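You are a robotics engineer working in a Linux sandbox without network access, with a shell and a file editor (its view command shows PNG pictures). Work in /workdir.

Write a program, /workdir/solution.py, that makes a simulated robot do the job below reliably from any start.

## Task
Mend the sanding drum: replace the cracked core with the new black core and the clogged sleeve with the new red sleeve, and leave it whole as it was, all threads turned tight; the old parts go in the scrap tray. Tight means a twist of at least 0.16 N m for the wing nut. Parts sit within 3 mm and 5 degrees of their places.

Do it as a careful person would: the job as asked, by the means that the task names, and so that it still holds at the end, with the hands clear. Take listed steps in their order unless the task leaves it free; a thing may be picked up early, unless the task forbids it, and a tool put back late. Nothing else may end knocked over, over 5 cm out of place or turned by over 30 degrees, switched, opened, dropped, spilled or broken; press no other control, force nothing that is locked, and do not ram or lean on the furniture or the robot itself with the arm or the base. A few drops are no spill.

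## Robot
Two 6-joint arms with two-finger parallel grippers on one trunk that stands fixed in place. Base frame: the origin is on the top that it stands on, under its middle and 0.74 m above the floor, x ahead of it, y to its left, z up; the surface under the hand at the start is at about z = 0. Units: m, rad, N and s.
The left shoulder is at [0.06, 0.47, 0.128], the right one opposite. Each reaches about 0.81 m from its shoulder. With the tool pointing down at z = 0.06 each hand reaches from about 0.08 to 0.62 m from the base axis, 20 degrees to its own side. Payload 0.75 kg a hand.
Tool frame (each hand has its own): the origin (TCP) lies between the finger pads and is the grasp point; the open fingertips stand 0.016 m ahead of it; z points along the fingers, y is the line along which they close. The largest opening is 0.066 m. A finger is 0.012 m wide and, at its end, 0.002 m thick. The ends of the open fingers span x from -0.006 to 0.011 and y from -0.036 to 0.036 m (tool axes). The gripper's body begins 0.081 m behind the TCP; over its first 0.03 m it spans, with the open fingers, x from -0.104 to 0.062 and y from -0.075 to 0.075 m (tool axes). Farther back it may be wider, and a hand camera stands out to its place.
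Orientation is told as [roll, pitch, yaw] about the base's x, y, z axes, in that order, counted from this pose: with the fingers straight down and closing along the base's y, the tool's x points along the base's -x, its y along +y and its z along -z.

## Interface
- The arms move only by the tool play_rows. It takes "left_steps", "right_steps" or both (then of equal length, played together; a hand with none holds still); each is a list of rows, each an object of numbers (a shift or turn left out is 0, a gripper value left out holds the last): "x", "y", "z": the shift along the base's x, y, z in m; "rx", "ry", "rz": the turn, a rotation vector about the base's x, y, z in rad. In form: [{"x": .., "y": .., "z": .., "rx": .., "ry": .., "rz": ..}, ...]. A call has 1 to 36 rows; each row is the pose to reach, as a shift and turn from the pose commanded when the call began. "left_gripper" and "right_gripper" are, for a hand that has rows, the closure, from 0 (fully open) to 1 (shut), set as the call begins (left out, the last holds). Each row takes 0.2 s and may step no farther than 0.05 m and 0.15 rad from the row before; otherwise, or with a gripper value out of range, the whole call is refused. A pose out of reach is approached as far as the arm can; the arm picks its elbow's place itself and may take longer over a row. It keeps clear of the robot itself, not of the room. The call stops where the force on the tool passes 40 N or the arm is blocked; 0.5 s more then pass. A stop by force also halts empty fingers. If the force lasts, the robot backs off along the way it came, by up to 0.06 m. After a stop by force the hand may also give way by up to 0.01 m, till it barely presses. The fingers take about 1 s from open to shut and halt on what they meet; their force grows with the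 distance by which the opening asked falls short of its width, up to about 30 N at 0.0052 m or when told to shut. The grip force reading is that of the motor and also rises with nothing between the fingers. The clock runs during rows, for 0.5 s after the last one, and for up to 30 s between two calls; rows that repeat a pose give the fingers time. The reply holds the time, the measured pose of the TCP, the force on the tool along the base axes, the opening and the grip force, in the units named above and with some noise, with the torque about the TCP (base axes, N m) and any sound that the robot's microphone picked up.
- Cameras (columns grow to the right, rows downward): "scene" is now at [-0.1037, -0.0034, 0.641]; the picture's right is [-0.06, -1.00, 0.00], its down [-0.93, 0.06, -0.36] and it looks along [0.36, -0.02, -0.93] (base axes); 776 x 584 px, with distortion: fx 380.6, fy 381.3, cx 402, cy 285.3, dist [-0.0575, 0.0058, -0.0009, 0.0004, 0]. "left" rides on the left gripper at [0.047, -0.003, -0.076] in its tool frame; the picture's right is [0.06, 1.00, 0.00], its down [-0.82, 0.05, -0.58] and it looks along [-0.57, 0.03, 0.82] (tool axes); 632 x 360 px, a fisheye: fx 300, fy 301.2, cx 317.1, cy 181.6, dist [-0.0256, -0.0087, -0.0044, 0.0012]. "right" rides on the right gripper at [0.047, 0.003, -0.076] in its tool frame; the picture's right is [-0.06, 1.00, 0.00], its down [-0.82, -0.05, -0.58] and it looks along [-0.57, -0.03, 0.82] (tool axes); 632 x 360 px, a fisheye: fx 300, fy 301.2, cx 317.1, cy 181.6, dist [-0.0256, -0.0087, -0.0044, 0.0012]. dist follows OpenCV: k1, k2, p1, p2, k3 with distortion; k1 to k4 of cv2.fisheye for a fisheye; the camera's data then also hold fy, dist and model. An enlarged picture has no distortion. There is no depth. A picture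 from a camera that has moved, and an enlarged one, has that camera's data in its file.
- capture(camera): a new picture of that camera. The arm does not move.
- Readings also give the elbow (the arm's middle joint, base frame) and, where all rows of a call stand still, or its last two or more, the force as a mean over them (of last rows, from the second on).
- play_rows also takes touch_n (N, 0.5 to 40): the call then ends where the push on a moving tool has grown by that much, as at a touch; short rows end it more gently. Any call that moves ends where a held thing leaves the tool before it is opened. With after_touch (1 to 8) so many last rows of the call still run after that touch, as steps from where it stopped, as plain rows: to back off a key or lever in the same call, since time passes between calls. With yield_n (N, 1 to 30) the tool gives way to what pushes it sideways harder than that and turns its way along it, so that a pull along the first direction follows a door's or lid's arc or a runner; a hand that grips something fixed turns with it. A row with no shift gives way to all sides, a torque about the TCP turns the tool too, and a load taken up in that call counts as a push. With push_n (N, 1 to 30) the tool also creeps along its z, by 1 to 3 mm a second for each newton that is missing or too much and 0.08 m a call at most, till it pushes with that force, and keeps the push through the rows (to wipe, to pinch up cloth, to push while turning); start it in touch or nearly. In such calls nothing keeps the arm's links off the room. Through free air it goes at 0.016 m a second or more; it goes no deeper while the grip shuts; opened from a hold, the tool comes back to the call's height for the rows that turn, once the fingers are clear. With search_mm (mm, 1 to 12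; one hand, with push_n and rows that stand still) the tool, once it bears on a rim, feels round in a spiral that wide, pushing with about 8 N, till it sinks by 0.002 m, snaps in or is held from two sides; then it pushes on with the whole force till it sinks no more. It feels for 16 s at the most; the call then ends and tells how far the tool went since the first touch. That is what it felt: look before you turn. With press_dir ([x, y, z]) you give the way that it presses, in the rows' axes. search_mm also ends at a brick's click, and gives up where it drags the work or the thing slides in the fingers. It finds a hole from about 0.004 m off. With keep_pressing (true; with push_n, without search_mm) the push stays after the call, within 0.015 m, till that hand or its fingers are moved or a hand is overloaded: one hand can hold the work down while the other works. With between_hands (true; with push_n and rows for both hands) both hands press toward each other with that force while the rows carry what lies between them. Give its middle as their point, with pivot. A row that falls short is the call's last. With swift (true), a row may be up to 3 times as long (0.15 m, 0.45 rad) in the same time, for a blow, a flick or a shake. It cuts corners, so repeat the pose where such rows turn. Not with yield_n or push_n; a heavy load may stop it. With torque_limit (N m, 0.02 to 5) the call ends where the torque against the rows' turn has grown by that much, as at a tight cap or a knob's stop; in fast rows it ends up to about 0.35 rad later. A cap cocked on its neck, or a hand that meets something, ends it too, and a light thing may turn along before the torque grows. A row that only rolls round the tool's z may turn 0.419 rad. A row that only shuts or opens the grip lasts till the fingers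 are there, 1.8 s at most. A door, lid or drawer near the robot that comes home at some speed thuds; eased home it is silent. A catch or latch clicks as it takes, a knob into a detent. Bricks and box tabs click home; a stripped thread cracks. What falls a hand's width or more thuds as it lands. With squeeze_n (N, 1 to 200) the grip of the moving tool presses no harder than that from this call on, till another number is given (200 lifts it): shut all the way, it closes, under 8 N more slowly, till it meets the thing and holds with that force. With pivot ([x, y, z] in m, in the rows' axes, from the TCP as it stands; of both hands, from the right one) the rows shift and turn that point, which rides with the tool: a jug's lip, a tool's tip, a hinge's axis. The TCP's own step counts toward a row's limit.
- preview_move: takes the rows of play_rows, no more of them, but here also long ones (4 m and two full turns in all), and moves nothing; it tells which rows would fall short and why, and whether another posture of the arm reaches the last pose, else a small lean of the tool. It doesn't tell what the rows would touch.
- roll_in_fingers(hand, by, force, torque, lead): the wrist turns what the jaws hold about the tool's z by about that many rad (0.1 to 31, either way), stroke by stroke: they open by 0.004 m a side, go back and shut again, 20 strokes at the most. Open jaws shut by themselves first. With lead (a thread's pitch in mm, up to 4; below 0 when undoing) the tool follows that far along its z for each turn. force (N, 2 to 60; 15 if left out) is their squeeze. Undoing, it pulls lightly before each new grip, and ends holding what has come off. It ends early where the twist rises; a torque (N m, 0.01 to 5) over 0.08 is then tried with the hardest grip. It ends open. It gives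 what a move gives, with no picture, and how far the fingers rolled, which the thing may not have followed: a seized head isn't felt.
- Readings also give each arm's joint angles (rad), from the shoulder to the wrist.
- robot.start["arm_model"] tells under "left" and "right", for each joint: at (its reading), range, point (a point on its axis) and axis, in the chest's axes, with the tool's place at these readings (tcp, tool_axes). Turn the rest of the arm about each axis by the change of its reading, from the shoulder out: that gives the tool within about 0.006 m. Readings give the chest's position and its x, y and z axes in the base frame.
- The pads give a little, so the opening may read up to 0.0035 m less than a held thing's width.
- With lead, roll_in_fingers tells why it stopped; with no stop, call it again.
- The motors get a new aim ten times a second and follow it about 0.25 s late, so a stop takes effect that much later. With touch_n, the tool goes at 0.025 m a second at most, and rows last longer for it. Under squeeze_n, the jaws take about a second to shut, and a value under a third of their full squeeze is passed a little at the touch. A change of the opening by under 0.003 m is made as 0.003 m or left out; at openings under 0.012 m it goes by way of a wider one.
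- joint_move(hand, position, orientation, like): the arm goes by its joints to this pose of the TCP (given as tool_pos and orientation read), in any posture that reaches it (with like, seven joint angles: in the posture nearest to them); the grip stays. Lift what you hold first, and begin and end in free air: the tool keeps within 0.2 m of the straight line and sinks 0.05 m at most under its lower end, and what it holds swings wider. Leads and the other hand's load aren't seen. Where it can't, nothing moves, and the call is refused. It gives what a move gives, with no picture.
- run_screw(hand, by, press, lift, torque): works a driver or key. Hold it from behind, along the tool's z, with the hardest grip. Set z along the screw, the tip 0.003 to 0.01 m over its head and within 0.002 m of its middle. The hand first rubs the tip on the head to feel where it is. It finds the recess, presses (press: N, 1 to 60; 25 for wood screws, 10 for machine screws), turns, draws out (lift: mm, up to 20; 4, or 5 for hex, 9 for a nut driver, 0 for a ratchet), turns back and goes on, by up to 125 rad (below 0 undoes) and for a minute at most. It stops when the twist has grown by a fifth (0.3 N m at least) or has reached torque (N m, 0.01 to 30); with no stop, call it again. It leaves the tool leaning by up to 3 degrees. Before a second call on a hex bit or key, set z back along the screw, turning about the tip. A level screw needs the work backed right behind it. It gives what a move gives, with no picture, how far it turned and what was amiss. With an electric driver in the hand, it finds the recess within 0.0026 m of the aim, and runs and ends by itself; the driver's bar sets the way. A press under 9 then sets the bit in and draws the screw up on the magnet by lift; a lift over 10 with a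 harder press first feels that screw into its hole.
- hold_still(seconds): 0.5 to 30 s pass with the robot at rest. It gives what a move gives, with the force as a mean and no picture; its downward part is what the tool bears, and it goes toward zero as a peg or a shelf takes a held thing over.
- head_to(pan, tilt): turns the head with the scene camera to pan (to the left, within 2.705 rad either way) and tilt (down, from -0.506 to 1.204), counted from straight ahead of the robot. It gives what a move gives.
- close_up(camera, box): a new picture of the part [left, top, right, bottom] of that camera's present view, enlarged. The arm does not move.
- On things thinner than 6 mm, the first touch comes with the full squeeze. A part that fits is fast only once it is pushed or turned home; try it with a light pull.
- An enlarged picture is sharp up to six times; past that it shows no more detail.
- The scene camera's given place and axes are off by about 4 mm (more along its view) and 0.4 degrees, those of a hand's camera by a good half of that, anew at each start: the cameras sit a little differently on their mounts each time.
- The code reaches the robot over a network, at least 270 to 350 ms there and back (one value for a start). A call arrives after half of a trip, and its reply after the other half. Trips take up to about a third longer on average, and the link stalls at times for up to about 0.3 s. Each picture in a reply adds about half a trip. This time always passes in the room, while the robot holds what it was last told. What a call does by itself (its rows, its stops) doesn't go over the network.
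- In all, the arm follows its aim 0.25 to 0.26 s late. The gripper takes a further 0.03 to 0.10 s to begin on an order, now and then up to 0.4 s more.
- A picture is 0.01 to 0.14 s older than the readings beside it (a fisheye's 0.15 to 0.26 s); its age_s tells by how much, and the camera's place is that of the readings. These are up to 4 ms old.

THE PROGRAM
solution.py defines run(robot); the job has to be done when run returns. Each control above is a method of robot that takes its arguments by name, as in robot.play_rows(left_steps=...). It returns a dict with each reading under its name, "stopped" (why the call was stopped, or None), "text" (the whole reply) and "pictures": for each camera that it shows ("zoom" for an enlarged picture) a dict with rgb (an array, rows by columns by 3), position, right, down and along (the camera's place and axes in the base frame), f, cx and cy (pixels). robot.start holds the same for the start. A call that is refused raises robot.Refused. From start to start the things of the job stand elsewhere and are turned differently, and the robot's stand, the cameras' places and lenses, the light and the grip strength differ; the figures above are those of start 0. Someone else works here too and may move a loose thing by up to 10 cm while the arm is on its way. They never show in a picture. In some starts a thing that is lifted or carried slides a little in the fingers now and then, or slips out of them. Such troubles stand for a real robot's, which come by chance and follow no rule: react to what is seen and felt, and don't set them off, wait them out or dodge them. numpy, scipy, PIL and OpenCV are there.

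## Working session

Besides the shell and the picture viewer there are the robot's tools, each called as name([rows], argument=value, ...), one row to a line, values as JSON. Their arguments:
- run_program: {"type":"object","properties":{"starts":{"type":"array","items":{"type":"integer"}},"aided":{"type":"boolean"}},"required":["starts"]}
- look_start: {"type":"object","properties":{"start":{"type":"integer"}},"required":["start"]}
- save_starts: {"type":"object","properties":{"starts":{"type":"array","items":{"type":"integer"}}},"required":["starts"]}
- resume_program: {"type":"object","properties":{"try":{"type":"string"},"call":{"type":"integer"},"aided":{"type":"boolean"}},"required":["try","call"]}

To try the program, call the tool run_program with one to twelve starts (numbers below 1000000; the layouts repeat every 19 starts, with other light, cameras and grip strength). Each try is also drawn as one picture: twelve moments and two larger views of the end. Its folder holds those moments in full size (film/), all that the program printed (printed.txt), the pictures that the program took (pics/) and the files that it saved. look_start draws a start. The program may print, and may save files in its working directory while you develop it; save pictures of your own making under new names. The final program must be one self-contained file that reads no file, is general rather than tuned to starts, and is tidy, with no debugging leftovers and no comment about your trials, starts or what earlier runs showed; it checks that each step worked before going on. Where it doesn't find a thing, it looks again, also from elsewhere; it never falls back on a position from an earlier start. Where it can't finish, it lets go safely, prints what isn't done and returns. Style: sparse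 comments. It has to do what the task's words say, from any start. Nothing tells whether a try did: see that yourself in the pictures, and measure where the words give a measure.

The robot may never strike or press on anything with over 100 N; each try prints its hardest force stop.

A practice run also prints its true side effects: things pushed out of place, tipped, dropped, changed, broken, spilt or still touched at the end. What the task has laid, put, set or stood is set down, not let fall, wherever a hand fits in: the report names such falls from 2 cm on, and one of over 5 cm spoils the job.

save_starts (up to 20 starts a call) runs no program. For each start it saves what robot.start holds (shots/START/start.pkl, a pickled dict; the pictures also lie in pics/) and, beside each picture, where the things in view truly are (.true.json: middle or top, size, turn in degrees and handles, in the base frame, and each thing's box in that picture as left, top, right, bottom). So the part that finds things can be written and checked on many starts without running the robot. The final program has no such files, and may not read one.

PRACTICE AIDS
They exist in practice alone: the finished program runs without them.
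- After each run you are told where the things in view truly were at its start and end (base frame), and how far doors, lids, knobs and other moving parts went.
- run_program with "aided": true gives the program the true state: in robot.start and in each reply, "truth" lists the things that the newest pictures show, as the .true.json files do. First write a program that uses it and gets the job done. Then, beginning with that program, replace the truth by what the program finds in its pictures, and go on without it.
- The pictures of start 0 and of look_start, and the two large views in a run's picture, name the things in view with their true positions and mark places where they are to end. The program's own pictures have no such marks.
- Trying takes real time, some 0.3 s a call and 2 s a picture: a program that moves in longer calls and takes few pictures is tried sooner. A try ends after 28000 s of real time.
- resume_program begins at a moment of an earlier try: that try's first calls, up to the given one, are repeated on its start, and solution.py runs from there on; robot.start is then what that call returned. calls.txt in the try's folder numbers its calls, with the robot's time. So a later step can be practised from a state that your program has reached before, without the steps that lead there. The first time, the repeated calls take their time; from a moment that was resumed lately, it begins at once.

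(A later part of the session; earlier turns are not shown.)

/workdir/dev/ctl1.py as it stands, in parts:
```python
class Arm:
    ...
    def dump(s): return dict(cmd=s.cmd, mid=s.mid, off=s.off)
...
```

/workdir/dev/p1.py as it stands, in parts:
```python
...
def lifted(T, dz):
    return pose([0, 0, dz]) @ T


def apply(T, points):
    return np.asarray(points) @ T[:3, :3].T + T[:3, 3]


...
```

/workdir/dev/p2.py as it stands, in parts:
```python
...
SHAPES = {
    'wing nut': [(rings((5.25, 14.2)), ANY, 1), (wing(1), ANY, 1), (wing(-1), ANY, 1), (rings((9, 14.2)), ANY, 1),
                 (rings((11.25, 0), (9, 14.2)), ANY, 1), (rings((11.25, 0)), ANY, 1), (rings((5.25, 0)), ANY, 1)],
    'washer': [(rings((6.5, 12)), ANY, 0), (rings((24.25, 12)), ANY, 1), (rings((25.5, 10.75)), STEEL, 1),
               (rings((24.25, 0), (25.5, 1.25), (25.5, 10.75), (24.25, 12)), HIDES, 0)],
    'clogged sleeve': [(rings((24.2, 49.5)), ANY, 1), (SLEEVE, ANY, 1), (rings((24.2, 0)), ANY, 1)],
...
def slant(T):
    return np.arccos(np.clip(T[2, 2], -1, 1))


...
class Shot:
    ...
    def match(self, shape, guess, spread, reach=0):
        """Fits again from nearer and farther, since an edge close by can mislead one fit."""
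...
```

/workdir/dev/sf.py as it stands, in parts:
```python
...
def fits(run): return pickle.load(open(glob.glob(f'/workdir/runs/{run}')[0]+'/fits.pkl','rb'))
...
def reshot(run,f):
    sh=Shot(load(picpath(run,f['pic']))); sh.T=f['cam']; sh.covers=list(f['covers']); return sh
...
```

```bash
cd /workdir; sed -n 930,1400p solution.py
```

```text
                yaw = self.yaw_on_bench(hand, name, tilt, partial(gripping, name, T), yaws, margin, width)
            if yaw is not None and self.plan_drop(hand, name, inv(gripping(name, T, yaw, tilt)) @ T, target, end):
                return hand, yaw, tilt, end
        return None

    def moves(self, name, target):
        """The move that is wanted, then those that may open the way for it."""
        def near(T, distance):
            return [other for other, place in self.places.items()
                    if other in GRIPS and other != name and norm(gap(T, place)[:2]) < distance]
        crowding = near(self.places['tray'], .03) if target == 'tray' else []
        return [(name, target), *[(other, 'tray' if other in SCRAP else 'bench') for other in crowding], (name, 'bench'),
                *[(other, 'bench') for other in near(self.places.get(name, self.places['stand']), .09)]]

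    def vantage(self, spot, distance):
        """Brings a hand to where its camera has a free view of the spot; returns that hand."""
        points = self.obstacles(spot)
        tall = cKDTree(points[(points[:, 2] > spot[2] + .06) | (points[:, 2] < 0)])
        for twist, tilt, hand in product((0, 1, -1, 2, -2), (0, .35, .62), self.nearest_first(spot)):
            view = viewing(spot, hand.azimuth(spot) + twist, tilt, distance)
            sight = np.linspace(apply(view, EYE), spot, 20)
            if tall.query(sight)[0].min() > .02 and hand.reaches(view) and clearance(view, points) > .015:
                self.clear_view(but=hand)
                hand.travel(view)
                return hand
        return None


class Job(Bench):
    def __init__(self, robot):
        super().__init__([Hand(robot, 'left'), Hand(robot, 'right')])
        self.robot = robot
        self.scene_error = np.eye(4)
        self.first_sight = None

    def scene(self, box=None):
        if box is None:
            return Shot(self.robot.capture(camera='scene')['pictures']['scene'], self.scene_error)
        return Shot(self.robot.close_up(camera='scene', box=box)['pictures']['zoom'], self.scene_error)

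    def overviews(self, near, box=WIDE):
        """Pictures of the bench from the head and then from the hands, each with the means of looking at a spot in it."""
        self.clear_view()
        for pan, tilt in (0., 1.1), (.6 if near[1] > 0 else -.6, 1.2):
            self.robot.head_to(pan=pan, tilt=tilt)
            shot = self.scene()
            yield shot, lambda spot: self.scene(shot.box_round(spot))
        middle = self.places.get('stand', pose([.2, 0, 0]))[:3, 3]
        for spot in middle + LOOKOUTS:
            hand = self.vantage(spot, .33)
            if hand:
                yield hand.look(box), lambda spot: hand.look()

    def survey(self):
        for shot, _ in self.overviews(np.zeros(3)):
            first = self.first_sight = self.first_sight or shot
            for name in [name for name in PATCHES if name not in self.places]:
                T = shot.find(name, self.shape(name))
                if T is not None:
                    self.places[name] = T
                    shot.cover(self.shape(name), T)
                    first.cover(self.shape(name), T)
            self.note_clutter(first)
            if len(self.places) == len(PATCHES):
                return
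        raise Trouble('not found: ' + ', '.join(name for name in PATCHES if name not in self.places))

    def find_tray(self):
        for shot, _ in self.overviews(self.places['tray'][:3, 3]):
            T = shot.find('tray', SHAPES['tray'])
            if T is not None:
                return self.move_tray(T)
        raise Trouble('the tray was not found')

    def follow_spares(self, shot):
        for name in set(SPARES) & set(self.places):
            T = shot.find(name, SHAPES[name])
            if T is not None and .012 < norm(gap(T, self.places[name])[:2]) < .12:
                self.places[name] = T

    def traces(self, name, shot):
        """Spots where this picture may show the part."""
        height = body(name, np.eye(4))[:, 2].mean()
        self.cover_tall(shot, name, np.array([-9, 0, 0]))
        (tints, seen), (before, bare) = shot.chart(height), self.first_sight.chart(height)
        changed = norm(tints - before, axis=0) > .2
        mask = PATCHES[name][2](*tints) & (changed | ~bare) if name in PATCHES else changed & (norm(tints, axis=0) > .2)
        seen &= cKDTree(self.clutter[:, :2]).query(GRID, distance_upper_bound=.02)[0] > .012
        for other in set(self.places) & set(GRIPS):
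            seen &= norm(GRID - foot(other, self.places[other])[:2], axis=2) > .03
        spots = [T[:2, 3] for T in patches((.03 + height,) * 2, mask, mask, seen)]
        return [np.r_[GRID[mask & seen & (norm(GRID - spot, axis=2) < .045)].mean(0), 0] for spot in spots]

    def spotted(self, name, shot, spot):
        self.cover_tall(shot, name, spot)
        T, share = shot.recognise(name, spot)
        if share > .6:
            self.places[name] = self.grounded(name, T, shot)
        return share > .6

    def confirmed(self, name):
        """Takes a closer look at what seems to be the part."""
        hand = self.vantage(body(name, self.places[name]).mean(0), .18)
        if hand is None:
            del self.places[name]
            return False
        with suppress(Mishap):
            self.see_part(hand, name, .75)
        return name in self.places

    def on_stand(self, name):
        """Whether a part that slipped has come down on the spindle or on top of the stack."""
        hand, *view = self.overhead()
        if name in PERCHING:
            self.clear_view(but=hand)
            hand.travel(self.stand_view(hand, *view))
            if self.spotted(name, hand.look(), apply(hand.stand, [0, 0, top_of(self.stack) - .005])):
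                miss = inv(hand.stand) @ self.places[name]
                if norm(miss[:2, 3]) < .004 and miss[2, 3] < SEATS[name] + .025:
                    del self.places[name]
                elif self.confirmed(name):
                    return True
        return self.on_spindle(name)

    def search(self, name):
        """Finds a part that has gone astray, on the stand or on the bench."""
        near = min(self.hands, key=lambda hand: hand.resting).where()[:3, 3]
        if name not in self.laid and self.on_stand(name):
            return
        for shot, look_at in self.overviews(near, NARROW):
            self.follow_spares(shot)
            for spot in sorted(self.traces(name, shot), key=lambda spot: norm(spot - near)):
                if self.spotted(name, look_at(spot), spot) and self.confirmed(name):
                    return
        raise Trouble(f'the {name} was not found')

    def see_stand(self, hand, yaw, tilt, distance=.22, doubtful=None):
        """Looks at the stand to correct the hand, and to tell whether a doubtful part is on it."""
        self.clear_view(but=hand)
        hand.travel(self.stand_view(hand, yaw, tilt, distance))
        shot, first = hand.look(), hand.stand is None
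        guess, spread, reach = (self.places['stand'], (.02, .06), 150) if first else (hand.stand, (.005, .02), 50)
        stack = [name for name in self.stack if name != doubtful]
        stand, share = shot.match(stand_shape(stack), guess, np.repeat(spread, 3), reach)
        if doubtful:
            T, other = shot.match(stand_shape(stack + [doubtful]), guess, np.repeat(spread, 3), reach)
            if doubtful == 'wing nut' or other > np.clip(share + .08, .66, .85):
                stack.append(doubtful)
                stand, share = (T, other) if other > share else (stand, share)
        if share < .45:
            raise Mishap('the stand was not recognised')
        if 'wing nut' in stack:
            guesses = [stand @ upright(0, 0, z, a) for z in (SEATS['wing nut'], NUT_FREE) for a in np.arange(0, np.pi, .13)]
            nut, share = shot.likeliest(SHAPES['wing nut'], guesses, [.0005, .0005, .003, .01, .01, .1], 0, 4)
            if share > .55:
                self.nut = upright(0, 0, (inv(stand) @ nut)[2, 3], heading(nut) - heading(stand))
            elif doubtful:
                stack.pop()
            else:
                raise Mishap('the wing nut was not recognised')
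        self.stack = stack
        hand.learn(stand, self.places['stand'])

    def overhead(self):
        """The hand, heading and tilt for working straight over the spindle."""
        spot = self.places['stand'][:3, 3]
        for tilt, hand in product((0, .1, .2), self.nearest_first(spot)):
            if hand.reaches(tool(spot + [0, 0, TRAVEL], hand.azimuth(spot), tilt)):
                return hand, hand.azimuth(spot), tilt
        raise Trouble('the spindle is out of reach')

    def on_spindle(self, name):
        self.see_stand(*self.overhead(), doubtful=name)
        return name in self.stack

    def calibrate(self):
        spot = self.places['stand'][:3, 3]
        for hand in self.hands:
            if not hand.sight_fingers():
                self.clear_view(but=hand)
                hand.travel(tool([.25, .6 * hand.chain.points[0, 1], .3], 0))
                if not hand.sight_fingers():
                    raise Mishap('the fingertips were not recognised')
            for twist, distance in (0, .27), (-1.2, .22), (1.2, .22), (0, .22):
                views = [(hand.azimuth(spot) + twist * (.4 if tilt else 1), tilt, distance) for tilt in TILTS]
                view = next((v for v in views if hand.reaches(aloft(self.stand_view(hand, *v)))), None)
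                if view:
                    with suppress(Mishap):
                        self.see_stand(hand, *view)
            if len(hand.views) < 2:
                raise Mishap('the stand was not recognised')
        error = upright(*np.mean([hand.stand[:2, 3] for hand in self.hands], 0) - spot[:2])
        self.scene_error, self.first_sight.T = error @ self.scene_error, error @ self.first_sight.T
        self.places = {name: error @ T for name, T in self.places.items()}
        self.clutter = apply(error, self.clutter)

    def half_turns_up(self):
        return 2 * (self.nut[2, 3] - SEATS['wing nut']) / PITCH

    def strokes(self, sense, paces, **options):
        """Pushes the wings round by half turns, the fingers between them; returns whether they resisted."""
        hand, azimuth, tilt = self.overhead()
        twist = wrap(heading(hand.stand @ self.nut) + np.pi / 2 - azimuth + sense * .35, np.pi) - sense * .35
        goal = tool(hand.stand[:3, 3] + [0, 0, .151], azimuth, tilt) @ upright(0, 0, -PAD[2], -twist)
        hand.enclose(goal)
        for i, pace in enumerate(paces):
            if i:
                hand.swing(goal[:3, 3], -sense * SWING, grip=0)
                hand.keep_at(goal[:3, 3])
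            if hand.swing(goal[:3, 3], sense * SWING, pace, grip=FORK, **options):
                return True
        return False

    def loosen(self):
        hand = self.overhead()[0]
        for _ in range(4):
            if not self.on_spindle('wing nut') or self.nut[2, 3] > NUT_FREE - .002:
                return
            self.strokes(1, [.41] * int(16 - self.half_turns_up()))
            hand.grip(0)
            hand.rise()
        raise Trouble('the wing nut does not come loose')

    def tighten(self):
        hand = self.overhead()[0]
        if not self.on_spindle('wing nut'):
            self.attempt(self.carry, 'wing nut', 'stand')
            raise Mishap('the wing nut had come off')
        quick = int(np.clip(self.half_turns_up() - 2, 0, 11))
        if not self.strokes(-1, [.3] * quick + [.04] * 7, torque_limit=.15):
            self.free_hands()
            if self.on_spindle('wing nut') and self.nut[2, 3] > NUT_FREE - .002:
                self.attempt(self.carry, 'wing nut', 'bench')
            raise Mishap('the wing nut did not come to bear')
        for _ in range(30):
            hand.roll(-.02)
            if hand.reading('torque')[2] > .35:
                break
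        else:
            raise Mishap('the wing nut is not tight')
        hand.roll(.3)
        hand.grip(0)
        hand.rise()
        if not self.on_spindle('wing nut') or self.half_turns_up() > 3:
            raise Mishap('the wing nut is not down')

    def see_part(self, hand, name, least=.55):
        """Looks at a loose part; returns how far it is from where it was taken to be."""
        before, shot = self.places.pop(name), hand.look()
        self.cover_tall(shot, name, foot(name, before))
        tip = .01 if slant(before) < .1 else .08
        T, share = shot.match(SHAPES[name], before, [.015, .015, .002, tip, tip, .15], 100)
        if share < .8:
            other, better = shot.recognise(name, foot(name, before))
            if better > max(share + .1, .72):
                T, share = self.grounded(name, other, shot), better
        if share < least:
            raise Mishap(f'the {name} is not where it was')
        self.places[name] = tidied(name, T)
        return cKDTree(body(name, before)).query(body(name, T))[0].max()

    def aim(self, hand, name, yaw, tilt):
        """Looks at a part until it is sure where it is; returns its pose and the grip for it."""
        def grip(T):
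            return gripping(name, T, yaw + keyed(name, T) * wrap(heading(T) - heading(planned), np.pi), tilt)

        planned = self.places['stand'] @ self.seated(name) if name in self.stack else self.places[name]
        if name in self.stack:
            self.see_stand(hand, yaw, tilt)
            return hand.stand @ self.seated(name), grip(hand.stand @ self.seated(name))
        self.clear_view(but=hand)
        for distance in .18, .145, .145, .145:
            hand.travel(backed(grip(self.places[name]), distance))
            change = self.see_part(hand, name)
            if change > .015 or abs(slant(self.places[name]) - slant(planned)) > .1:
                break
            if distance < .15 and change < .004:
                return self.places[name], grip(self.places[name])
        raise Mishap(f'the {name} has moved')

    def pick(self, hand, name, yaw, tilt):
        T, grip = self.aim(hand, name, yaw, tilt)
        self.failed_grips.append(grip)
        hand.enclose(grip, opening(name, T, heading(grip)))
        self.stack = [other for other in self.stack if other != name]
        self.places.pop(name, None)
        self.laid.discard(name)
        width, _, _, squeeze = GRIPS[name]
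        hand.span = hand.grip(1, squeeze_n=squeeze)
        square = slant(T) < .1 and not crosswise(name, T, heading(grip))
        if abs(hand.span - width) > .004 and (square or hand.span < .008):
            raise Mishap(f'the fingers missed the {name}')
        self.failed_grips.pop()
        hand.load, hand.held = name, inv(hand.where()) @ (upright(*T[:3, 3], heading(grip)) if square else T)
        hand.go(aloft(grip), step=.008)

    @staticmethod
    def see_held(hand, shot):
        """Finds how the part now sits in the fingers; returns whether it was recognised."""
        squash = [1.025, .97, 1] if hand.load == 'black core' else 1
        shape = [(points * squash, *rest) for points, *rest in SHAPES[hand.load]]
        reach = shot.pixels(.009, hand.where()[:3, 3])
        T, share = shot.match(shape, hand.where() @ hand.held, [.004, .002, .006, .01, .15, .05], reach)
        if share > .55:
            hand.held = inv(hand.where()) @ T
        shot.cover(shape, hand.where() @ hand.held)
        return share > .55

    def tray_in_place(self, shot):
        before = self.places['tray']
        T, share = shot.fit(SHAPES['tray'], before, [.015, .015, .002, .005, .005, .1], 60)
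        if share < .4:
            self.find_tray()
        else:
            self.move_tray(T)
        return share >= .4 and norm(gap(before, T)[:2]) < .006

    def set_down(self, hand, target, tilt):
        name = hand.load
        for _ in range(5):
            drop = self.plan_drop(hand, name, hand.held, target, tilt)
            if drop is None:
                break
            spot, yaw = drop
            self.clear_view(but=hand)
            hand.travel(lifted(putting(name, hand.held, spot, yaw, tilt), .06))
            shot, tray = hand.look(WIDE), self.places['tray']
            self.see_held(hand, shot)
            if target == 'tray' and not self.tray_in_place(shot):
                continue
            goal = putting(name, hand.held, spot + gap(tray, self.places['tray'])[:3], yaw, tilt)
            hand.go(lifted(goal, .05))
            hand.lower(lifted(goal, -.002))
            if gap(goal, hand.where())[2] < .012:
                T = goal @ hand.held
                self.places[name] = upright(*foot(name, T), heading(T)) if slant(T) < .5 else tidied(name, T)
                hand.release()
                self.laid.add(name)
                hand.go(lifted(goal, .05), step=.008)
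                hand.grip(0)
                hand.travel(backed(goal, .18))
                self.see_part(hand, name)
                return
            self.clutter = np.vstack([self.clutter, foot(name, hand.where() @ hand.held)])
            hand.rise()
        raise Mishap(f'there is no room for the {name}')

    def see_spindle(self, hand, shot):
        stand, share = shot.fit(stand_shape(self.stack), hand.stand, np.repeat([.002, .003], 3))
        if share > .45:
            hand.keep_stand(stand)
        if hand.load != 'red sleeve':
            reach = shot.pixels(.0035, apply(hand.stand, [0, 0, TIP]))
            stand, share = shot.fit(SPINDLE_END, hand.stand, [.002, .002, .0005, 1e-5, 1e-5, 1e-5], reach)
            if share > .8:
                hand.keep_stand(stand)

    def thread_on(self, hand, tilt):
        name = hand.load
        yaw = self.yaw_at_stand(hand, name, tilt, True)
        if yaw is None:
            raise Mishap('the way to the spindle is not free')
        entry = SEATS['washer'] if name == 'red sleeve' else TIP
        seat = NUT_FREE if name == 'wing nut' else SEATS[name]

        def at(height):
            return upright(*hand.stand[:2, 3], hand.stand[2, 3] + height, yaw) @ inv(hand.held)

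        def height():
            return (hand.where() @ hand.held)[2, 3] - hand.stand[2, 3]

        for _ in range(3):
            hand.travel(aside(at(TIP + .02), tilt))
            shot = hand.look()
            if not self.see_held(hand, shot):
                raise Mishap(f'the {name} has shifted in the fingers')
            self.see_spindle(hand, shot)
            hand.go(at(TIP + .014), at(entry + .014), step=.008)
            hand.settle(at(entry + .006), .0007)
            hand.go(at(max(entry - .011, seat - .004)), step=.003, learn=False)
            if height() < entry - .005:
                hand.lower(at(seat - .004))
                if height() < seat + .004:
                    hand.release()
                    hand.rise()
                    return self.see_stand(hand, yaw, tilt, doubtful=name)
            hand.go(at(TIP + .02), step=.008)
        raise Mishap(f'the {name} does not go on')

    def transfer(self, name, target, margin):
        """Takes a part there in one go, if a hand can."""
        plan = self.plan(name, target, margin)
        if plan:
            hand, yaw, tilt, end = plan
            self.pick(hand, name, yaw, tilt)
            if target == 'stand':
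                self.thread_on(hand, end)
            else:
                self.set_down(hand, target, end)
        return bool(plan)

    def arrived(self, name, target):
        if target == 'stand' or name in self.stack:
            return target == 'stand' and name in self.stack
        spot = foot(name, self.places[name])
        if target == 'tray':
            return name in self.laid and self.over('tray', spot, .015)
        return not self.perched(spot) and not self.over('tray', spot)

    def carry(self, name, target):
        for _ in range(8):
            if name not in self.stack and name not in self.places:
                self.search(name)
            if self.arrived(name, target):
                return
            if not any(self.transfer(*move, margin) for margin in MARGINS for move in self.moves(name, target)):
                raise Trouble(f'no hand can get at the {name}')
        raise Trouble(f'the {name} could not be brought to its place')

    def check_scrap(self):
        self.find_tray()
        for name in SCRAP:
            if name in self.places:
                spot = foot(name, self.places.pop(name))
                self.spotted(name, self.scene(self.scene().box_round(spot)), spot)
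            self.carry(name, 'tray')

    def free_hands(self):
        for hand in self.hands:
            if hand.load:
                hand.rise()
                self.set_down(hand, 'bench', lean(hand.where()))
            elif hand.reading('grip_width') < .06:
                hand.release()
            hand.rise()

    def attempt(self, step, *details):
        for _ in range(8):
            try:
                self.free_hands()
                return step(*details)
            except (Mishap, self.robot.Refused) as mishap:
                print(f'Trying again: {mishap}.')
        raise Trouble('it failed again and again')

    def steps(self):
        moves = [(f'take off the {name}', self.carry, name, 'bench') for name in ('wing nut', 'washer')]
        moves += [(f'scrap the {name}', self.carry, name, 'tray') for name in SCRAP]
        moves += [(f'put on the {name}', self.carry, name, 'stand') for name in (*SPARES, 'washer', 'wing nut')]
        return [('find the things', self.survey), ('measure the stand', self.calibrate), ('undo the wing nut', self.loosen),
                *moves, ('tighten the wing nut', self.tighten), ('check the scrap tray', self.check_scrap),
                ('clear the hands', self.clear_view)]

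    def withdraw(self):
        for step in self.free_hands, self.free_hands, self.clear_view:
            with suppress(Mishap, Trouble, self.robot.Refused):
                step()


def run(robot):
    job = Job(robot)
    steps = job.steps()
    for i, (_, *step) in enumerate(steps):
        try:
            job.attempt(*step)
        except Trouble as trouble:
            job.withdraw()
            print(f'Stopped, as {trouble}. Not done: ' + '; '.join(title for title, *_ in steps[i:]) + '.')
            return
    print('The sanding drum is mended.')
```

```bash
cd /workdir/dev; cat sf.py; echo ------; cat e13.py; echo -----; cat mk.sh fin.sh tr.sh; echo ----; cat t33.py; ls ../runs | tail -30
```

```text
"""show fits: sf.py cols width run:pic[,pic] ..."""
from tv import *
def fits(run): return pickle.load(open(glob.glob(f'/workdir/runs/{run}')[0]+'/fits.pkl','rb'))
import functools
@functools.lru_cache(None)
def picmap(run):
    L=pickle.load(open(f'/workdir/runs/{run}/log.pkl','rb')); ids=[x[0] for x in L if x[1] in ('capture','close_up')]
    f=[p for p in sorted(glob.glob(f'/workdir/runs/{run}/pics/*.png'),key=lambda p:int(p.split('/')[-1].split('_')[0])) if '/000_' not in p]
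    return dict(zip(ids[::-1],f[::-1]))
def picpath(run,pic): return picmap(run)[pic]
def reshot(run,f):
    sh=Shot(load(picpath(run,f['pic']))); sh.T=f['cam']; sh.covers=list(f['covers']); return sh
def picture(run,pic,F=None):
    F=[f for f in (F or fits(run)) if f['pic']==pic]; im=None
    best={}
    for f in F:
        k=(f['who'],len(f['shape']),len(f['shape'][0][0]))
        if k not in best or f['q']>best[k]['q']: best[k]=f
    if not F: im=cv2.imread(picpath(run,pic))
    for f in best.values():
        sh=reshot(run,f)
        if im is not None: 
            base=im; a=draw(sh,[(f['shape'],f['T'])],thick=22); b=draw(sh,[]); m=(a!=b).any(2); base[m]=a[m]
        else: im=draw(sh,[(f['shape'],f['T'])],thick=22)
    cv2.putText(im,'%s %d '%(run,pic)+' '.join('%.2f'%f['q'] for f in best.values()),(5,22),0,.7,(255,0,0),2)
    return im
if __name__=='__main__':
    ims=[]
    for a in sys.argv[3:]:
        run,pics=a.split(':'); F=fits(run)
        for p in (sorted({f['pic'] for f in F}) if pics=='all' else map(int,pics.split(','))): ims.append(picture(run,p,F))
    mont(ims,int(sys.argv[1]),w=int(sys.argv[2]))
------
def run(robot):
    dev(robot)
-----
cd /workdir/dev; cat p1.py p2.py p3.py p4.py p5.py dv.py $1 > ../solution.py; python3 -c "import ast;ast.parse(open('/workdir/solution.py').read())"
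cd /workdir/dev; cat p1.py p2.py p3.py p4.py p5.py p6.py | python3 -c "
import re,sys; open('/workdir/solution.py','w').write(re.sub(r'\n{4,}','\n\n\n',sys.stdin.read()))"; python3 -c "import ast;ast.parse(open('/workdir/solution.py').read())"; md5sum /workdir/solution.py; wc -l /workdir/solution.py
#!/bin/sh
# tr.sh run from to : trace without the small stuff
awk -v a=${2:-0} -v b=${3:-99999} '$1>=a && $1<=b' /workdir/runs/$1/trace.txt | grep -v "PREVIEW\|recognise.*q0.[0-4]\|settle\|match see_held\|fit see_spindle" | cut -c1-${4:-165}
----
import re,glob,numpy as np
H={'wing nut':12.5,'washer':6,'clogged sleeve':24.75,'red sleeve':24.75,'cracked core':25,'black core':25}
n=0
for p in sorted(glob.glob('/workdir/runs/0[2-4]*/trace.txt')):
    if int(p.split('/')[3][:3])<23: continue
    picked=None
    for l in open(p):
        m=re.search(r'^(\d+) \S+\s+(pick|see_held|release) . \[([^\]]*)\] r\[([^\]]*)\].* w(\S+) ([a-z ]+) \[([^\]]*)\] y\S+ t(\d+)',l)
        if not m: continue
        b=np.array(m[3].split(),float); r=np.array(m[4].split(),float); t=np.array(m[7].split(),float)
        if np.hypot(*r[:2])>12: continue
        n+=m[2]=='pick'; dz=b[2]+H[m[6]]-t[2]
        if (dz>5.5 or int(m[8])>8) and picked!=(p,m[6]): picked=(p,m[6]); print(p.split('/')[3],m[1],m[2],m[6],'dz %.0f'%dz,'tilt',m[8],'w',m[5])
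print(n)
042_start96
042_start97
042_start98
042_start99
043_start2
044_start2
045_start105
045_start106
045_start107
045_start108
045_start109
045_start110
045_start111
045_start112
045_start113
045_start114
045_start115
045_start116
046_start117
046_start118
046_start119
046_start120
046_start121
046_start122
046_start123
046_start124
046_start125
046_start126
046_start127
046_start128
```

```bash
cd /workdir/dev; cat dv.py; cat tv.py; sed -i 's/ w(\\S+) / w(0\\.\\d+) /' t33.py; python3 t33.py | tail -40
```

```text
import pickle, time, os, traceback, sys
np.set_printoptions(precision=4, suppress=True, linewidth=220)
ALIAS = {'washer': 'clamp washer', 'stand': 'guide wheel', 'tray': 'scrap tray'}
class Spy:
    def __init__(s, robot, n=0): s.r = robot; s.start = robot.start; s.Refused = robot.Refused; s.n = n; s.log = []; s.truth = robot.start.get('truth'); s.fits = []; s.out = open('trace.txt', 'w'); s.t = 0; s.pic = None; s.hook = None
    def say(s, *a): print(s.n, '%.0fs' % s.t, *a, file=s.out, flush=True)
    def __getattr__(s, name):
        def f(**kw):
            try: r = getattr(s.r, name)(**kw)
            except s.Refused as e: s.say('   REFUSED', name, str(e)[:200]); raise
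            s.n += 1; s.t = r.get('time', s.t)
            if 'truth' in r: s.truth = r['truth']
            if r.get('pictures'): s.pic = s.n
            if any('out of reach' in k for k in r) and name != 'preview_move': s.say('   SHORT', r['text'][:200])
            if r.get('stopped'): s.say('   STOP', r['stopped'][:130])
            if name == 'preview_move' and 'short' in r['text']: s.say('   PREVIEW', r['text'][:120])
            if r.get('sound'): s.say('   SOUND', r['sound'])
            s.log.append((s.n, name, kw, {k: v for k, v in r.items() if k not in ('pictures', 'text')})); return r
        return f
    def thing(s, name):
        for o in s.truth or []:
            if o['name'] == ALIAS.get(name, name) and 'centre' in o: return o
    def tr(s, *names): return ' | '.join('%s %s y%s t%s' % (n, (np.array(o['centre']) * 1000).round().astype(int), o['yaw'], o['tilt']) for n in names for o in [s.thing(n)] if o)
def fmt(T): return '%s r%s' % ((T[:3, 3] * 1000).round(1), np.degrees(turn_vector(T[:3, :3])).round(1))
def mm(p): return (np.array(p) * 1000).round().astype(int)
def instrument(b, job):
    depth = [0]
    def spy(name):
        f = getattr(Shot, name)
        def g(shot, shape, guess, *a, **k):
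            depth[0] += 1
            try: T, q = f(shot, shape, guess, *a, **k)
            finally: depth[0] -= 1
            if not depth[0]:
                who = sys._getframe(1).f_code.co_name
                b.fits.append(dict(pic=b.pic, who=who + ':' + name, cam=shot.T, covers=list(shot.covers), shape=SHAPES[shape] if name == 'recognise' else shape, guess=guess, args=a, T=T, q=q, truth=b.truth))
                if who != 'find': b.say('   ', name, who, 'q%.2f' % q, fmt(T), *(['d', (gap(guess, T)[:3] * 1000).round(1)] if name in ('fit', 'match') else ['at', mm(guess)] if name == 'recognise' else []))
            return T, q
        setattr(Shot, name, g)
    for n in 'fit', 'match', 'likeliest', 'recognise': spy(n)
    def wrap_method(cls, name, after=None):
        f = getattr(cls, name)
        def g(self, *a, **k):
            if name in ('carry', 'loosen', 'tighten', 'search', 'survey', 'calibrate', 'check_scrap'):
                pickle.dump((b.n, [{k: dict(v.__dict__, cues=None, image=v.image.astype(np.uint8)) if isinstance(v, Shot) else v for k, v in o.__dict__.items() if k not in ('robot', 'reply', 'hands', 'chain')} for o in [self] + self.hands]), open('cp%d.pkl' % b.n, 'wb'))
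                b.say('STEP', name, *a)
            try: r = f(self, *a, **k)
            except (Mishap, Trouble) as e:
                if not hasattr(e, 'told'): b.say('MISHAP', name, repr(e), [f.name + ':%d' % f.lineno for f in traceback.extract_tb(e.__traceback__) if f.name != 'g']); e.told = 1
                raise
            if after: b.say(' ', name, after(self, a, r))
            return r
        setattr(cls, name, g)
    state = lambda h: '%s %s F%s w%.4f %s' % (h.side[0], fmt(h.where() @ h.held) if h.load else (h.where()[:3, 3] * 1000).round(1), h.reading('force'), h.reading('grip_width'), b.tr(h.load) if h.load else '')
    for n in ('carry', 'loosen', 'tighten'): wrap_method(Job, n, lambda j, a, r: b.tr(a[0] if a and isinstance(a[0], str) else 'wing nut'))
    for n in ('survey', 'check_scrap', 'calibrate', 'free_hands', 'thread_on', 'set_down'): wrap_method(Job, n)
    wrap_method(Job, 'search', lambda j, a, r: ('%s foot %s ' % (fmt(j.places[a[0]]), mm(foot(a[0], j.places[a[0]]))) if a[0] in j.places else 'on stack ') + b.tr(a[0]))
    wrap_method(Job, 'plan', lambda j, a, r: '%s -> ' % (a,) + ('%s yaw %.2f tilt %.2f end %.2f' % (r[0].side, *r[1:]) if r else 'NONE'))
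    wrap_method(Job, 'pick', lambda j, a, r: state(a[0]))
    wrap_method(Job, 'see_stand', lambda j, a, r: '%s %s off %s nut z%.1f yaw %.0f n%d %s' % (a[0].side[0], fmt(a[0].stand), (a[0].offsets * 1000).round(), j.nut[2, 3] * 1000, np.degrees(wrap(heading(a[0].stand @ j.nut) - np.pi / 2, np.pi)), len(j.stack), b.tr('wing nut') if 'wing nut' in j.stack else ''))
    wrap_method(Job, 'see_part', lambda j, a, r: b.tr(a[1]))
    held = Job.see_held
    def see_held(hand, shot):
        r = held(hand, shot); b.say('  see_held', state(hand)); return r
    Job.see_held = staticmethod(see_held)
    wrap_method(Hand, 'sight_fingers', lambda h, a, r: fmt(h.mount))
    wrap_method(Arm, 'settle', lambda h, a, r: 'miss %s ' % (gap(a[0], h.where())[:3] * 1000).round(1) + state(h))
    rel = Hand.release
    def release(h):
        if h.load: b.say('  release', state(h))
        rel(h)
    Hand.release = release
def mend(job, b, first=0):
    for title, *step in job.steps()[first:]:
        try: job.attempt(*step)
        except Trouble as e:
            b.say('TROUBLE', title, e); print('TROUBLE', b.n, title, e); job.withdraw(); return
    print('mended', b.n, '%.0fs' % b.t)
def dev(robot, todo=mend, resume=None):
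    n = 0
    if resume: n, states = pickle.load(open('/workdir/runs/' + resume + '.pkl', 'rb'))
    b = Spy(robot, n); job = Job(b); instrument(b, job)
    if resume:
        for o, d in zip([job] + job.hands, states): o.__dict__.update(d)
        d = job.first_sight; job.first_sight = Shot.__new__(Shot); job.first_sight.__dict__.update(d, image=d['image'].astype(np.float32))
    try: todo(job, b)
    except Exception as e: b.say('FAIL', repr(e), [f.name + ':%d' % f.lineno for f in traceback.extract_tb(e.__traceback__)][2:]); print('FAIL', b.n, repr(e))
    pickle.dump(b.log, open('log.pkl', 'wb')); pickle.dump(b.fits, open('fits.pkl', 'wb'))
import json, pickle, glob, sys, time
exec(open('/workdir/dev/p1.py').read()); exec(open('/workdir/dev/p2.py').read()); exec(open('/workdir/dev/p3.py').read()); exec(open('/workdir/dev/p4.py').read()); exec(open('/workdir/dev/p5.py').read())
ROOMY, TIGHT = MARGINS[0], MARGINS[2]
from mont import mont
from truth import things
np.set_printoptions(precision=4, suppress=True, linewidth=200)
def load(path):
    d = json.load(open(path.replace('.png', '.json'))); d['rgb'] = cv2.imread(path)[:, :, ::-1].copy(); return d
def draw(shot, items, k=1, box=None, thick=14):
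    im = cv2.resize(shot.image[:, :, ::-1].clip(0, 255).astype(np.uint8), None, fx=k, fy=k, interpolation=cv2.INTER_CUBIC)
    for shape, T in items:
        P, N, cue, grp = shot.outline(shape, T)
        if not len(P): continue
        U = shot.project(P); t, ok = shot.edges(U, N, cue, 2)
        for u, a, o in zip(U, t, ok):
            cv2.circle(im, tuple(np.round(((u + .5) * k - .5) * 16).astype(int)), thick, (0, 255, 0) if o and abs(a) < 1.5 else (0, 0, 255), -1, cv2.LINE_AA, 4)
    if box: im = im[box[1] * k:box[3] * k, box[0] * k:box[2] * k]
    return im
def readpose(r, side): return pose(r[side + '_tool_pos'], Rotation.from_euler('xyz', r[side + '_orientation']).as_matrix() @ DOWN)
def defish(pic, f=700):
    K = np.array([[pic['f'], 0, pic['cx']], [0, pic['fy'], pic['cy']], [0, 0, 1.]]); K2 = np.array([[f, 0, 450], [0, f, 350], [0, 0, 1.]])
    m = cv2.fisheye.initUndistortRectifyMap(K, np.array(pic['dist']), np.eye(3), K2, (900, 700), cv2.CV_32FC1)
    return dict(rgb=cv2.remap(pic['rgb'], *m, cv2.INTER_CUBIC), f=f, cx=450, cy=350, **{k: pic[k] for k in ('position', 'right', 'down', 'along')})
def fmt(T): return '%s r%s' % ((T[:3, 3] * 1000).round(1), np.degrees(turn_vector(T[:3, :3])).round(1))
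023_start43 249 see_held washer dz 2 tilt 10 w 0.0493
026_start54 294 see_held red sleeve dz 0 tilt 175 w 0.0496
033_start62 295 pick red sleeve dz -1 tilt 180 w 0.0498
033_start69 164 pick clogged sleeve dz 14 tilt 2 w 0.0502
033_start75 291 pick washer dz 1 tilt 180 w 0.0491
033_start78 852 pick cracked core dz 1 tilt 180 w 0.0433
033_start79 246 pick cracked core dz -1 tilt 180 w 0.0429
038_start63 273 see_held black core dz 1 tilt 176 w 0.0423
040_start78 321 pick cracked core dz 23 tilt 4 w 0.0417
042_start102 319 pick red sleeve dz -2 tilt 180 w 0.0497
042_start103 258 release black core dz 2 tilt 11 w 0.0422
042_start104 315 pick washer dz 2 tilt 180 w 0.0494
042_start96 269 see_held black core dz -1 tilt 12 w 0.0421
042_start99 356 see_held black core dz -0 tilt 169 w 0.0422
046_start117 275 pick washer dz -0 tilt 180 w 0.0499
046_start128 215 pick black core dz 18 tilt 1 w 0.0429
622
```

```bash
cd /workdir/dev; ./tr.sh 046_start128 205 300 | head -70; python3 sf.py 3 420 046_start128:218,221,257
```

```text
205 407s     match see_part q1.00 [148.2  96.7  -2.2] r[ 0.   0.1 -0.1] d [-0.4 -1.4 -2.2]
205 407s   see_part black core [150  99  25] y-115.0 t0
207 409s     match see_part q1.00 [148.2  96.5  -1.6] r[0.1 0.1 0.9] d [ 0.  -0.2  0.6]
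207 409s   see_part black core [150  99  25] y-115.0 t0
215 426s   pick l [145.9  98.1 171.2] r[  0.3   0.4 -75.8] F[ 1.5 -1.  -5.2] w0.0429 black core [147 101 178] y-118.0 t1
218 429s   see_held l [313.8  64.6 172.3] r[  0.3   0.  -57.7] F[-6.6 10.9 -6.5] w0.0429 black core [314  68 179] y-100.0 t1
218 429s MISHAP thread_on Mishap('the black core has shifted in the fingers') ['thread_on:1305']
221 433s   see_held l [149.   91.1  57.9] r[  0.    0.1 -76.1] F[ 1.3 -1.5  2.9] w0.0423 black core [151  90  65] y-123.0 t12
230 449s   see_held l [391.6 353.9  62.8] r[  0.2  -0.3 -19.2] F[1.3 0.4 3. ] w0.0423 black core [390 356  69] y-66.0 t1
239 465s   see_held l [168.1 -30.3  57.1] r[  0.5   0.5 -77.8] F[ 0.6 -1.1  2.4] w0.0422 black core [170 -27  64] y-124.0 t0
248 480s   see_held l [ 89.1 128.2  61.2] r[  0.   -0.1 -41.4] F[-0.1 -0.6  2.1] w0.0423 black core [ 88 131  68] y-88.0 t1
257 494s   see_held l [186.6 152.3  51.7] r[  1.8   2.4 -67.5] F[-0.3 -0.4  3.3] w0.0423 black core [189 154  67] y-114.0 t1
263 503s   release l [190.3 148.9   5.2] r[  1.2   1.7 -67.3] F[-2.1  4.9 25. ] w0.0423 black core [191 152  25] y-114.0 t0
268 509s     match see_part q1.00 [190.2 150.1  -1.6] r[  0.    0.  -67.6] d [ 0.2  0.1 -1.6]
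268 509s   see_part black core [191 152  25] y-114.0 t0
269 512s STEP carry black core stand
271 512s   plan ('black core', 'stand', 0.003) -> left yaw -1.18 tilt 0.00 end 0.00
273 515s     match see_part q1.00 [190.3 150.1  -1.5] r[  0.    0.1 -67. ] d [ 0.  -0.1  0.2]
273 515s   see_part black core [191 152  25] y-114.0 t0
275 518s     match see_part q1.00 [190.1 150.4  -1.3] r[  0.    0.1 -67.6] d [-0.2  0.3  0.1]
275 518s   see_part black core [191 152  25] y-114.0 t0
283 534s   pick l [190.6 151.  172.3] r[ -0.2  -0.1 -67.5] F[ 0.6 -1.1 -5.3] w0.0423 black core [191 153 199] y-114.0 t0
286 537s   see_held l [311.4  59.4 170.3] r[  0.2  -0.1 -58.2] F[-6.2 11.  -5.9] w0.0423 black core [313  63 197] y-104.0 t0
295 553s   release l [298.2  87.3  71.9] r[ -0.4  -0.3 -57.9] F[ 3.  -3.2 11.1] w0.0441 black core [300  90  99] y-104.0 t0
300 560s     match see_stand q0.60 [299.6  86.9  -2.5] r[-0.2 -0.2  1.2] d [ 2.5  0.  -0.5]
300 560s     match see_stand q0.92 [298.4  88.   -1.6] r[ 0.1 -0.   1.2] d [1.2 1.1 0.4]
300 560s   see_stand l [298.3  87.8  -1.5] r[0.  0.  1.2] off [  4.  -0.  -1.   1.  -0. -22.] nut z144.8 yaw 4 n1 
300 560s   carry black core [300  90  99] y-104.0 t0
300 560s STEP carry red sleeve stand
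```

View /tmp/a.png

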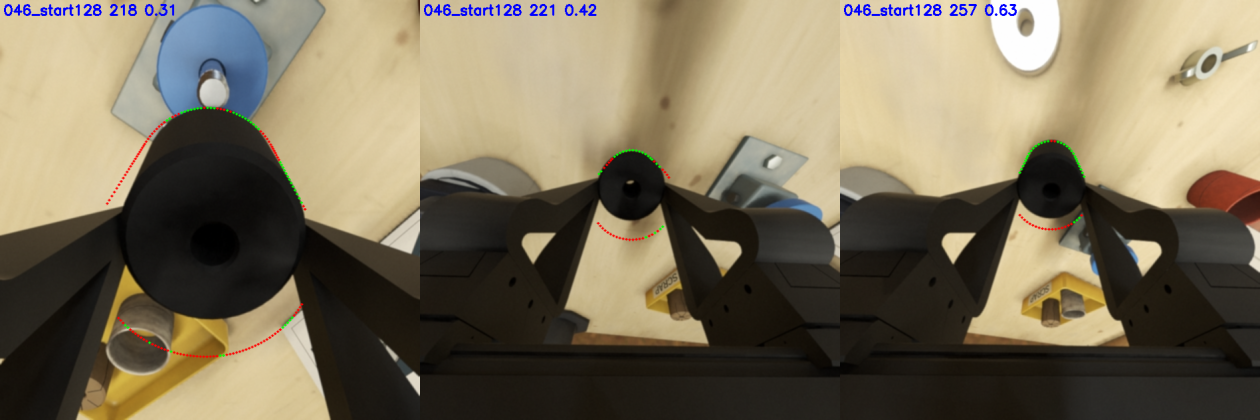

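```bash
cd /workdir/dev; cat > t34.py <<'EOF'
from sf import *
from multiprocessing import Pool
H={'wing nut':12.5,'washer':6,'clogged sleeve':24.75,'red sleeve':24.75,'cracked core':25,'black core':25}
AL={'washer':'clamp washer'}
def which(f):
    sh=f['shape']
    for n,s in SHAPES.items():
        if len(s)==len(sh) and all(a[1]==b[1] and a[0].shape==b[0].shape and np.allclose(a[0][:,2],b[0][:,2]) for a,b in zip(s,sh)): return n
def one(run):
    out=[]
    try: F=fits(run)
    except Exception: return out
    for f in F:
        if f['who']!='see_held:match' or not f['truth']: continue
        n=which(f)
        if n is None: continue
        t=[o for o in f['truth'] if o['name']==AL.get(n,n) and 'centre' in o]
        if not t: continue
        try: sh=reshot(run,f)
        except Exception: continue
        c=np.array(t[0]['centre'])*1000
        res=[]
        for dz in 0,.01,.02,.03:
            T,q=sh.match(f['shape'],lifted(f['guess'],-dz),*f['args'])
            res.append((q,apply(T,[0,0,H[n]/1000])*1000-c,np.degrees(slant(T))))
            if dz==0 and q>.9: break
        out.append((run,f['pic'],n,f['q'],t[0]['tilt'],res))
    return out
if __name__=='__main__':
    runs=[p.split('/')[-1] for p in sorted(glob.glob('/workdir/runs/0[34]*')) if int(p.split('/')[-1][:3])>=33]
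    with Pool(4) as P: R=sum(P.map(one,runs,1),[])
    pickle.dump(R,open('t34.pkl','wb'))
    print(len(R))
    for run,pic,n,q,tilt,res in R:
        if res[0][0]<.8 or abs(res[0][1][2])>5:
            print(run,pic,n,'t%s'%tilt,' | '.join('%.2f %s s%.0f'%(q,e.round().astype(int),s) for q,e,s in res))
EOF
nproc; time OMP_NUM_THREADS=1 python3 t34.py | cut -c1-200
```

```text
2
463
033_start69 167 clogged sleeve t12 0.67 [ 2  2 20] s4 | 0.70 [ 2  6 -2] s2 | 0.92 [0 2 1] s11 | 0.78 [ 1  4 -2] s7
033_start77 181 clogged sleeve t98 0.75 [ 0 -3  1] s89 | 0.92 [-1 -4  0] s84 | 0.81 [-1  0 -7] s86 | 0.76 [  2   2 -15] s88
033_start78 2260 cracked core t179 0.46 [ 3 -3 19] s4 | 0.96 [ 3 -4 -1] s5 | 0.98 [ 3 -4 -1] s5 | 1.00 [ 3 -4 -2] s5
033_start78 2269 cracked core t179 0.61 [ 6  4 21] s8 | 0.98 [ 2 -4 -1] s4 | 1.00 [ 2 -4 -1] s5 | 1.00 [ 2 -4 -1] s5
033_start78 2278 cracked core t179 0.69 [ 7  5 28] s9 | 0.93 [ 3 -4 -1] s4 | 0.91 [ 4 -4 -1] s4 | 0.92 [ 4 -4 -2] s5
033_start79 323 red sleeve t0 0.76 [2 1 0] s0 | 0.74 [2 0 0] s0 | 0.78 [2 0 0] s1 | 0.72 [2 1 0] s0
036_start76 339 wing nut t94 0.71 [ 2 -8 12] s108 | 0.59 [ 3 -6 -3] s109 | 0.55 [  4  -7 -10] s103 | 0.42 [ -1 -10 -24] s109
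038_start63 243 black core t90 0.78 [-2 -4 -3] s90 | 0.78 [-2 -4 -3] s89 | 0.29 [-2 -2 -8] s82 | 0.18 [ -2  -4 -16] s79
038_start63 345 red sleeve t0 0.74 [ 1 -4  0] s1 | 0.74 [ 1 -4  0] s1 | 0.73 [ 1 -4  0] s1 | 0.20 [  2  -5 -30] s1
040_start78 324 cracked core t4 0.38 [  0 -11  24] s1 | 0.85 [ 2 -5  1] s4 | 0.96 [ 2 -4  0] s7 | 0.91 [ 2 -4 -1] s7
040_start78 333 cracked core t1 0.40 [ 2 -4 22] s2 | 0.45 [ 2 -4  7] s3 | 0.94 [ 2 -4 -1] s4 | 0.98 [ 2 -4 -2] s5
040_start78 342 cracked core t1 0.67 [ 9  2 26] s8 | 0.98 [ 4 -5 -1] s3 | 0.96 [ 4 -5 -1] s4 | 0.98 [ 4 -4 -2] s5
040_start78 351 cracked core t1 0.33 [ 1  5 24] s9 | 0.92 [ 2 -4  0] s3 | 0.94 [ 2 -4 -1] s4 | 0.94 [ 2 -3 -1] s5
040_start78 360 cracked core t0 0.62 [ 5  9 21] s15 | 0.85 [ 1 -5  0] s2 | 0.91 [ 1 -4 -1] s4 | 0.91 [ 1 -3 -2] s5
040_start78 487 cracked core t2 0.59 [ 4  9 22] s14 | 0.50 [ 1 -4  9] s1 | 0.84 [ 1 -4 -1] s4 | 0.90 [ 1 -4 -2] s5
041_start81 219 black core t0 0.62 [ 4 -2 -1] s2 | 0.61 [ 4 -2 -1] s2 | 0.32 [  4  -2 -22] s1 | 0.19 [  3  -7 -28] s4
041_start86 268 red sleeve t3 0.76 [ 5  1 -1] s2 | 0.77 [ 5  1 -1] s3 | 0.79 [5 2 0] s1 | 0.21 [  4   0 -20] s2
041_start87 243 red sleeve t0 0.76 [ 2  3 -1] s1 | 0.76 [ 2  3 -1] s1 | 0.76 [ 2  3 -1] s1 | 0.20 [  3   1 -26] s1
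042_start101 237 red sleeve t1 0.73 [ 3 -2 -1] s1 | 0.75 [ 3 -2 -1] s2 | 0.72 [ 3 -2 -1] s1 | 0.24 [  3  -3 -21] s0
046_start117 247 red sleeve t0 0.79 [ 4 -1 -1] s1 | 0.80 [ 4 -1 -1] s1 | 0.79 [ 4 -1 -1] s1 | 0.16 [  3  -6 -22] s3
046_start118 242 red sleeve t0 0.76 [-1 -6 -1] s1 | 0.75 [-1 -6 -1] s1 | 0.77 [-1 -5 -1] s2 | 0.30 [  3 -10 -16] s2
046_start121 287 red sleeve t1 0.79 [ 0  2 -1] s0 | 0.78 [ 0  2 -1] s0 | 0.78 [ 0  2 -1] s0 | 0.29 [  1   1 -25] s4
046_start122 235 red sleeve t0 0.77 [-4  4 -1] s1 | 0.77 [-4  4 -1] s1 | 0.77 [-4  4 -1] s1 | 0.21 [ -4   3 -27] s1
046_start123 223 black core t1 0.73 [-1  0  1] s4 | 0.73 [-1  0  1] s4 | 0.28 [  5   5 -10] s1 | 0.19 [ -1   0 -24] s6
046_start125 239 red sleeve t0 0.77 [-2  2 -1] s1 | 0.78 [-2  2 -1] s1 | 0.77 [-2  2 -1] s1 | 0.22 [ -1   0 -26] s1
046_start127 232 red sleeve t1 0.73 [ 1 -3 -1] s0 | 0.74 [ 1 -3 -1] s0 | 0.72 [ 0 -2 -1] s1 | 0.72 [ 0 -2 -1] s1
046_start128 218 black core t1 0.31 [-4 -2 15] s0 | 0.99 [-1 -3 -2] s1 | 0.99 [-1 -3 -2] s1 | 0.99 [-1 -3 -2] s1
046_start128 221 black core t12 0.42 [-2  1 18] s7 | 0.45 [-1 -1 12] s5 | 0.70 [-2  0 -2] s4 | 1.00 [-2 -2 -4] s10
046_start128 230 black core t1 0.55 [ 1 -2 11] s3 | 1.00 [ 1 -2 -2] s1 | 1.00 [ 1 -2 -2] s1 | 1.00 [ 1 -2 -2] s1
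046_start128 239 black core t0 0.51 [-3 -3 12] s3 | 1.00 [-3 -3 -4] s0 | 1.00 [-2 -3 -4] s0 | 1.00 [-2 -3 -5] s0
046_start128 248 black core t1 0.35 [ 0 -2 15] s3 | 1.00 [ 0 -2 -4] s1 | 1.00 [ 0 -2 -4] s1 | 1.00 [ 0 -2 -4] s1
046_start128 257 black core t1 0.63 [-2 -3 10] s3 | 0.63 [-2 -3  7] s3 | 1.00 [-2 -3 -3] s1 | 0.98 [-2 -3 -3] s1
real	0m25.566s
user	0m48.014s
sys	0m1.451s
```

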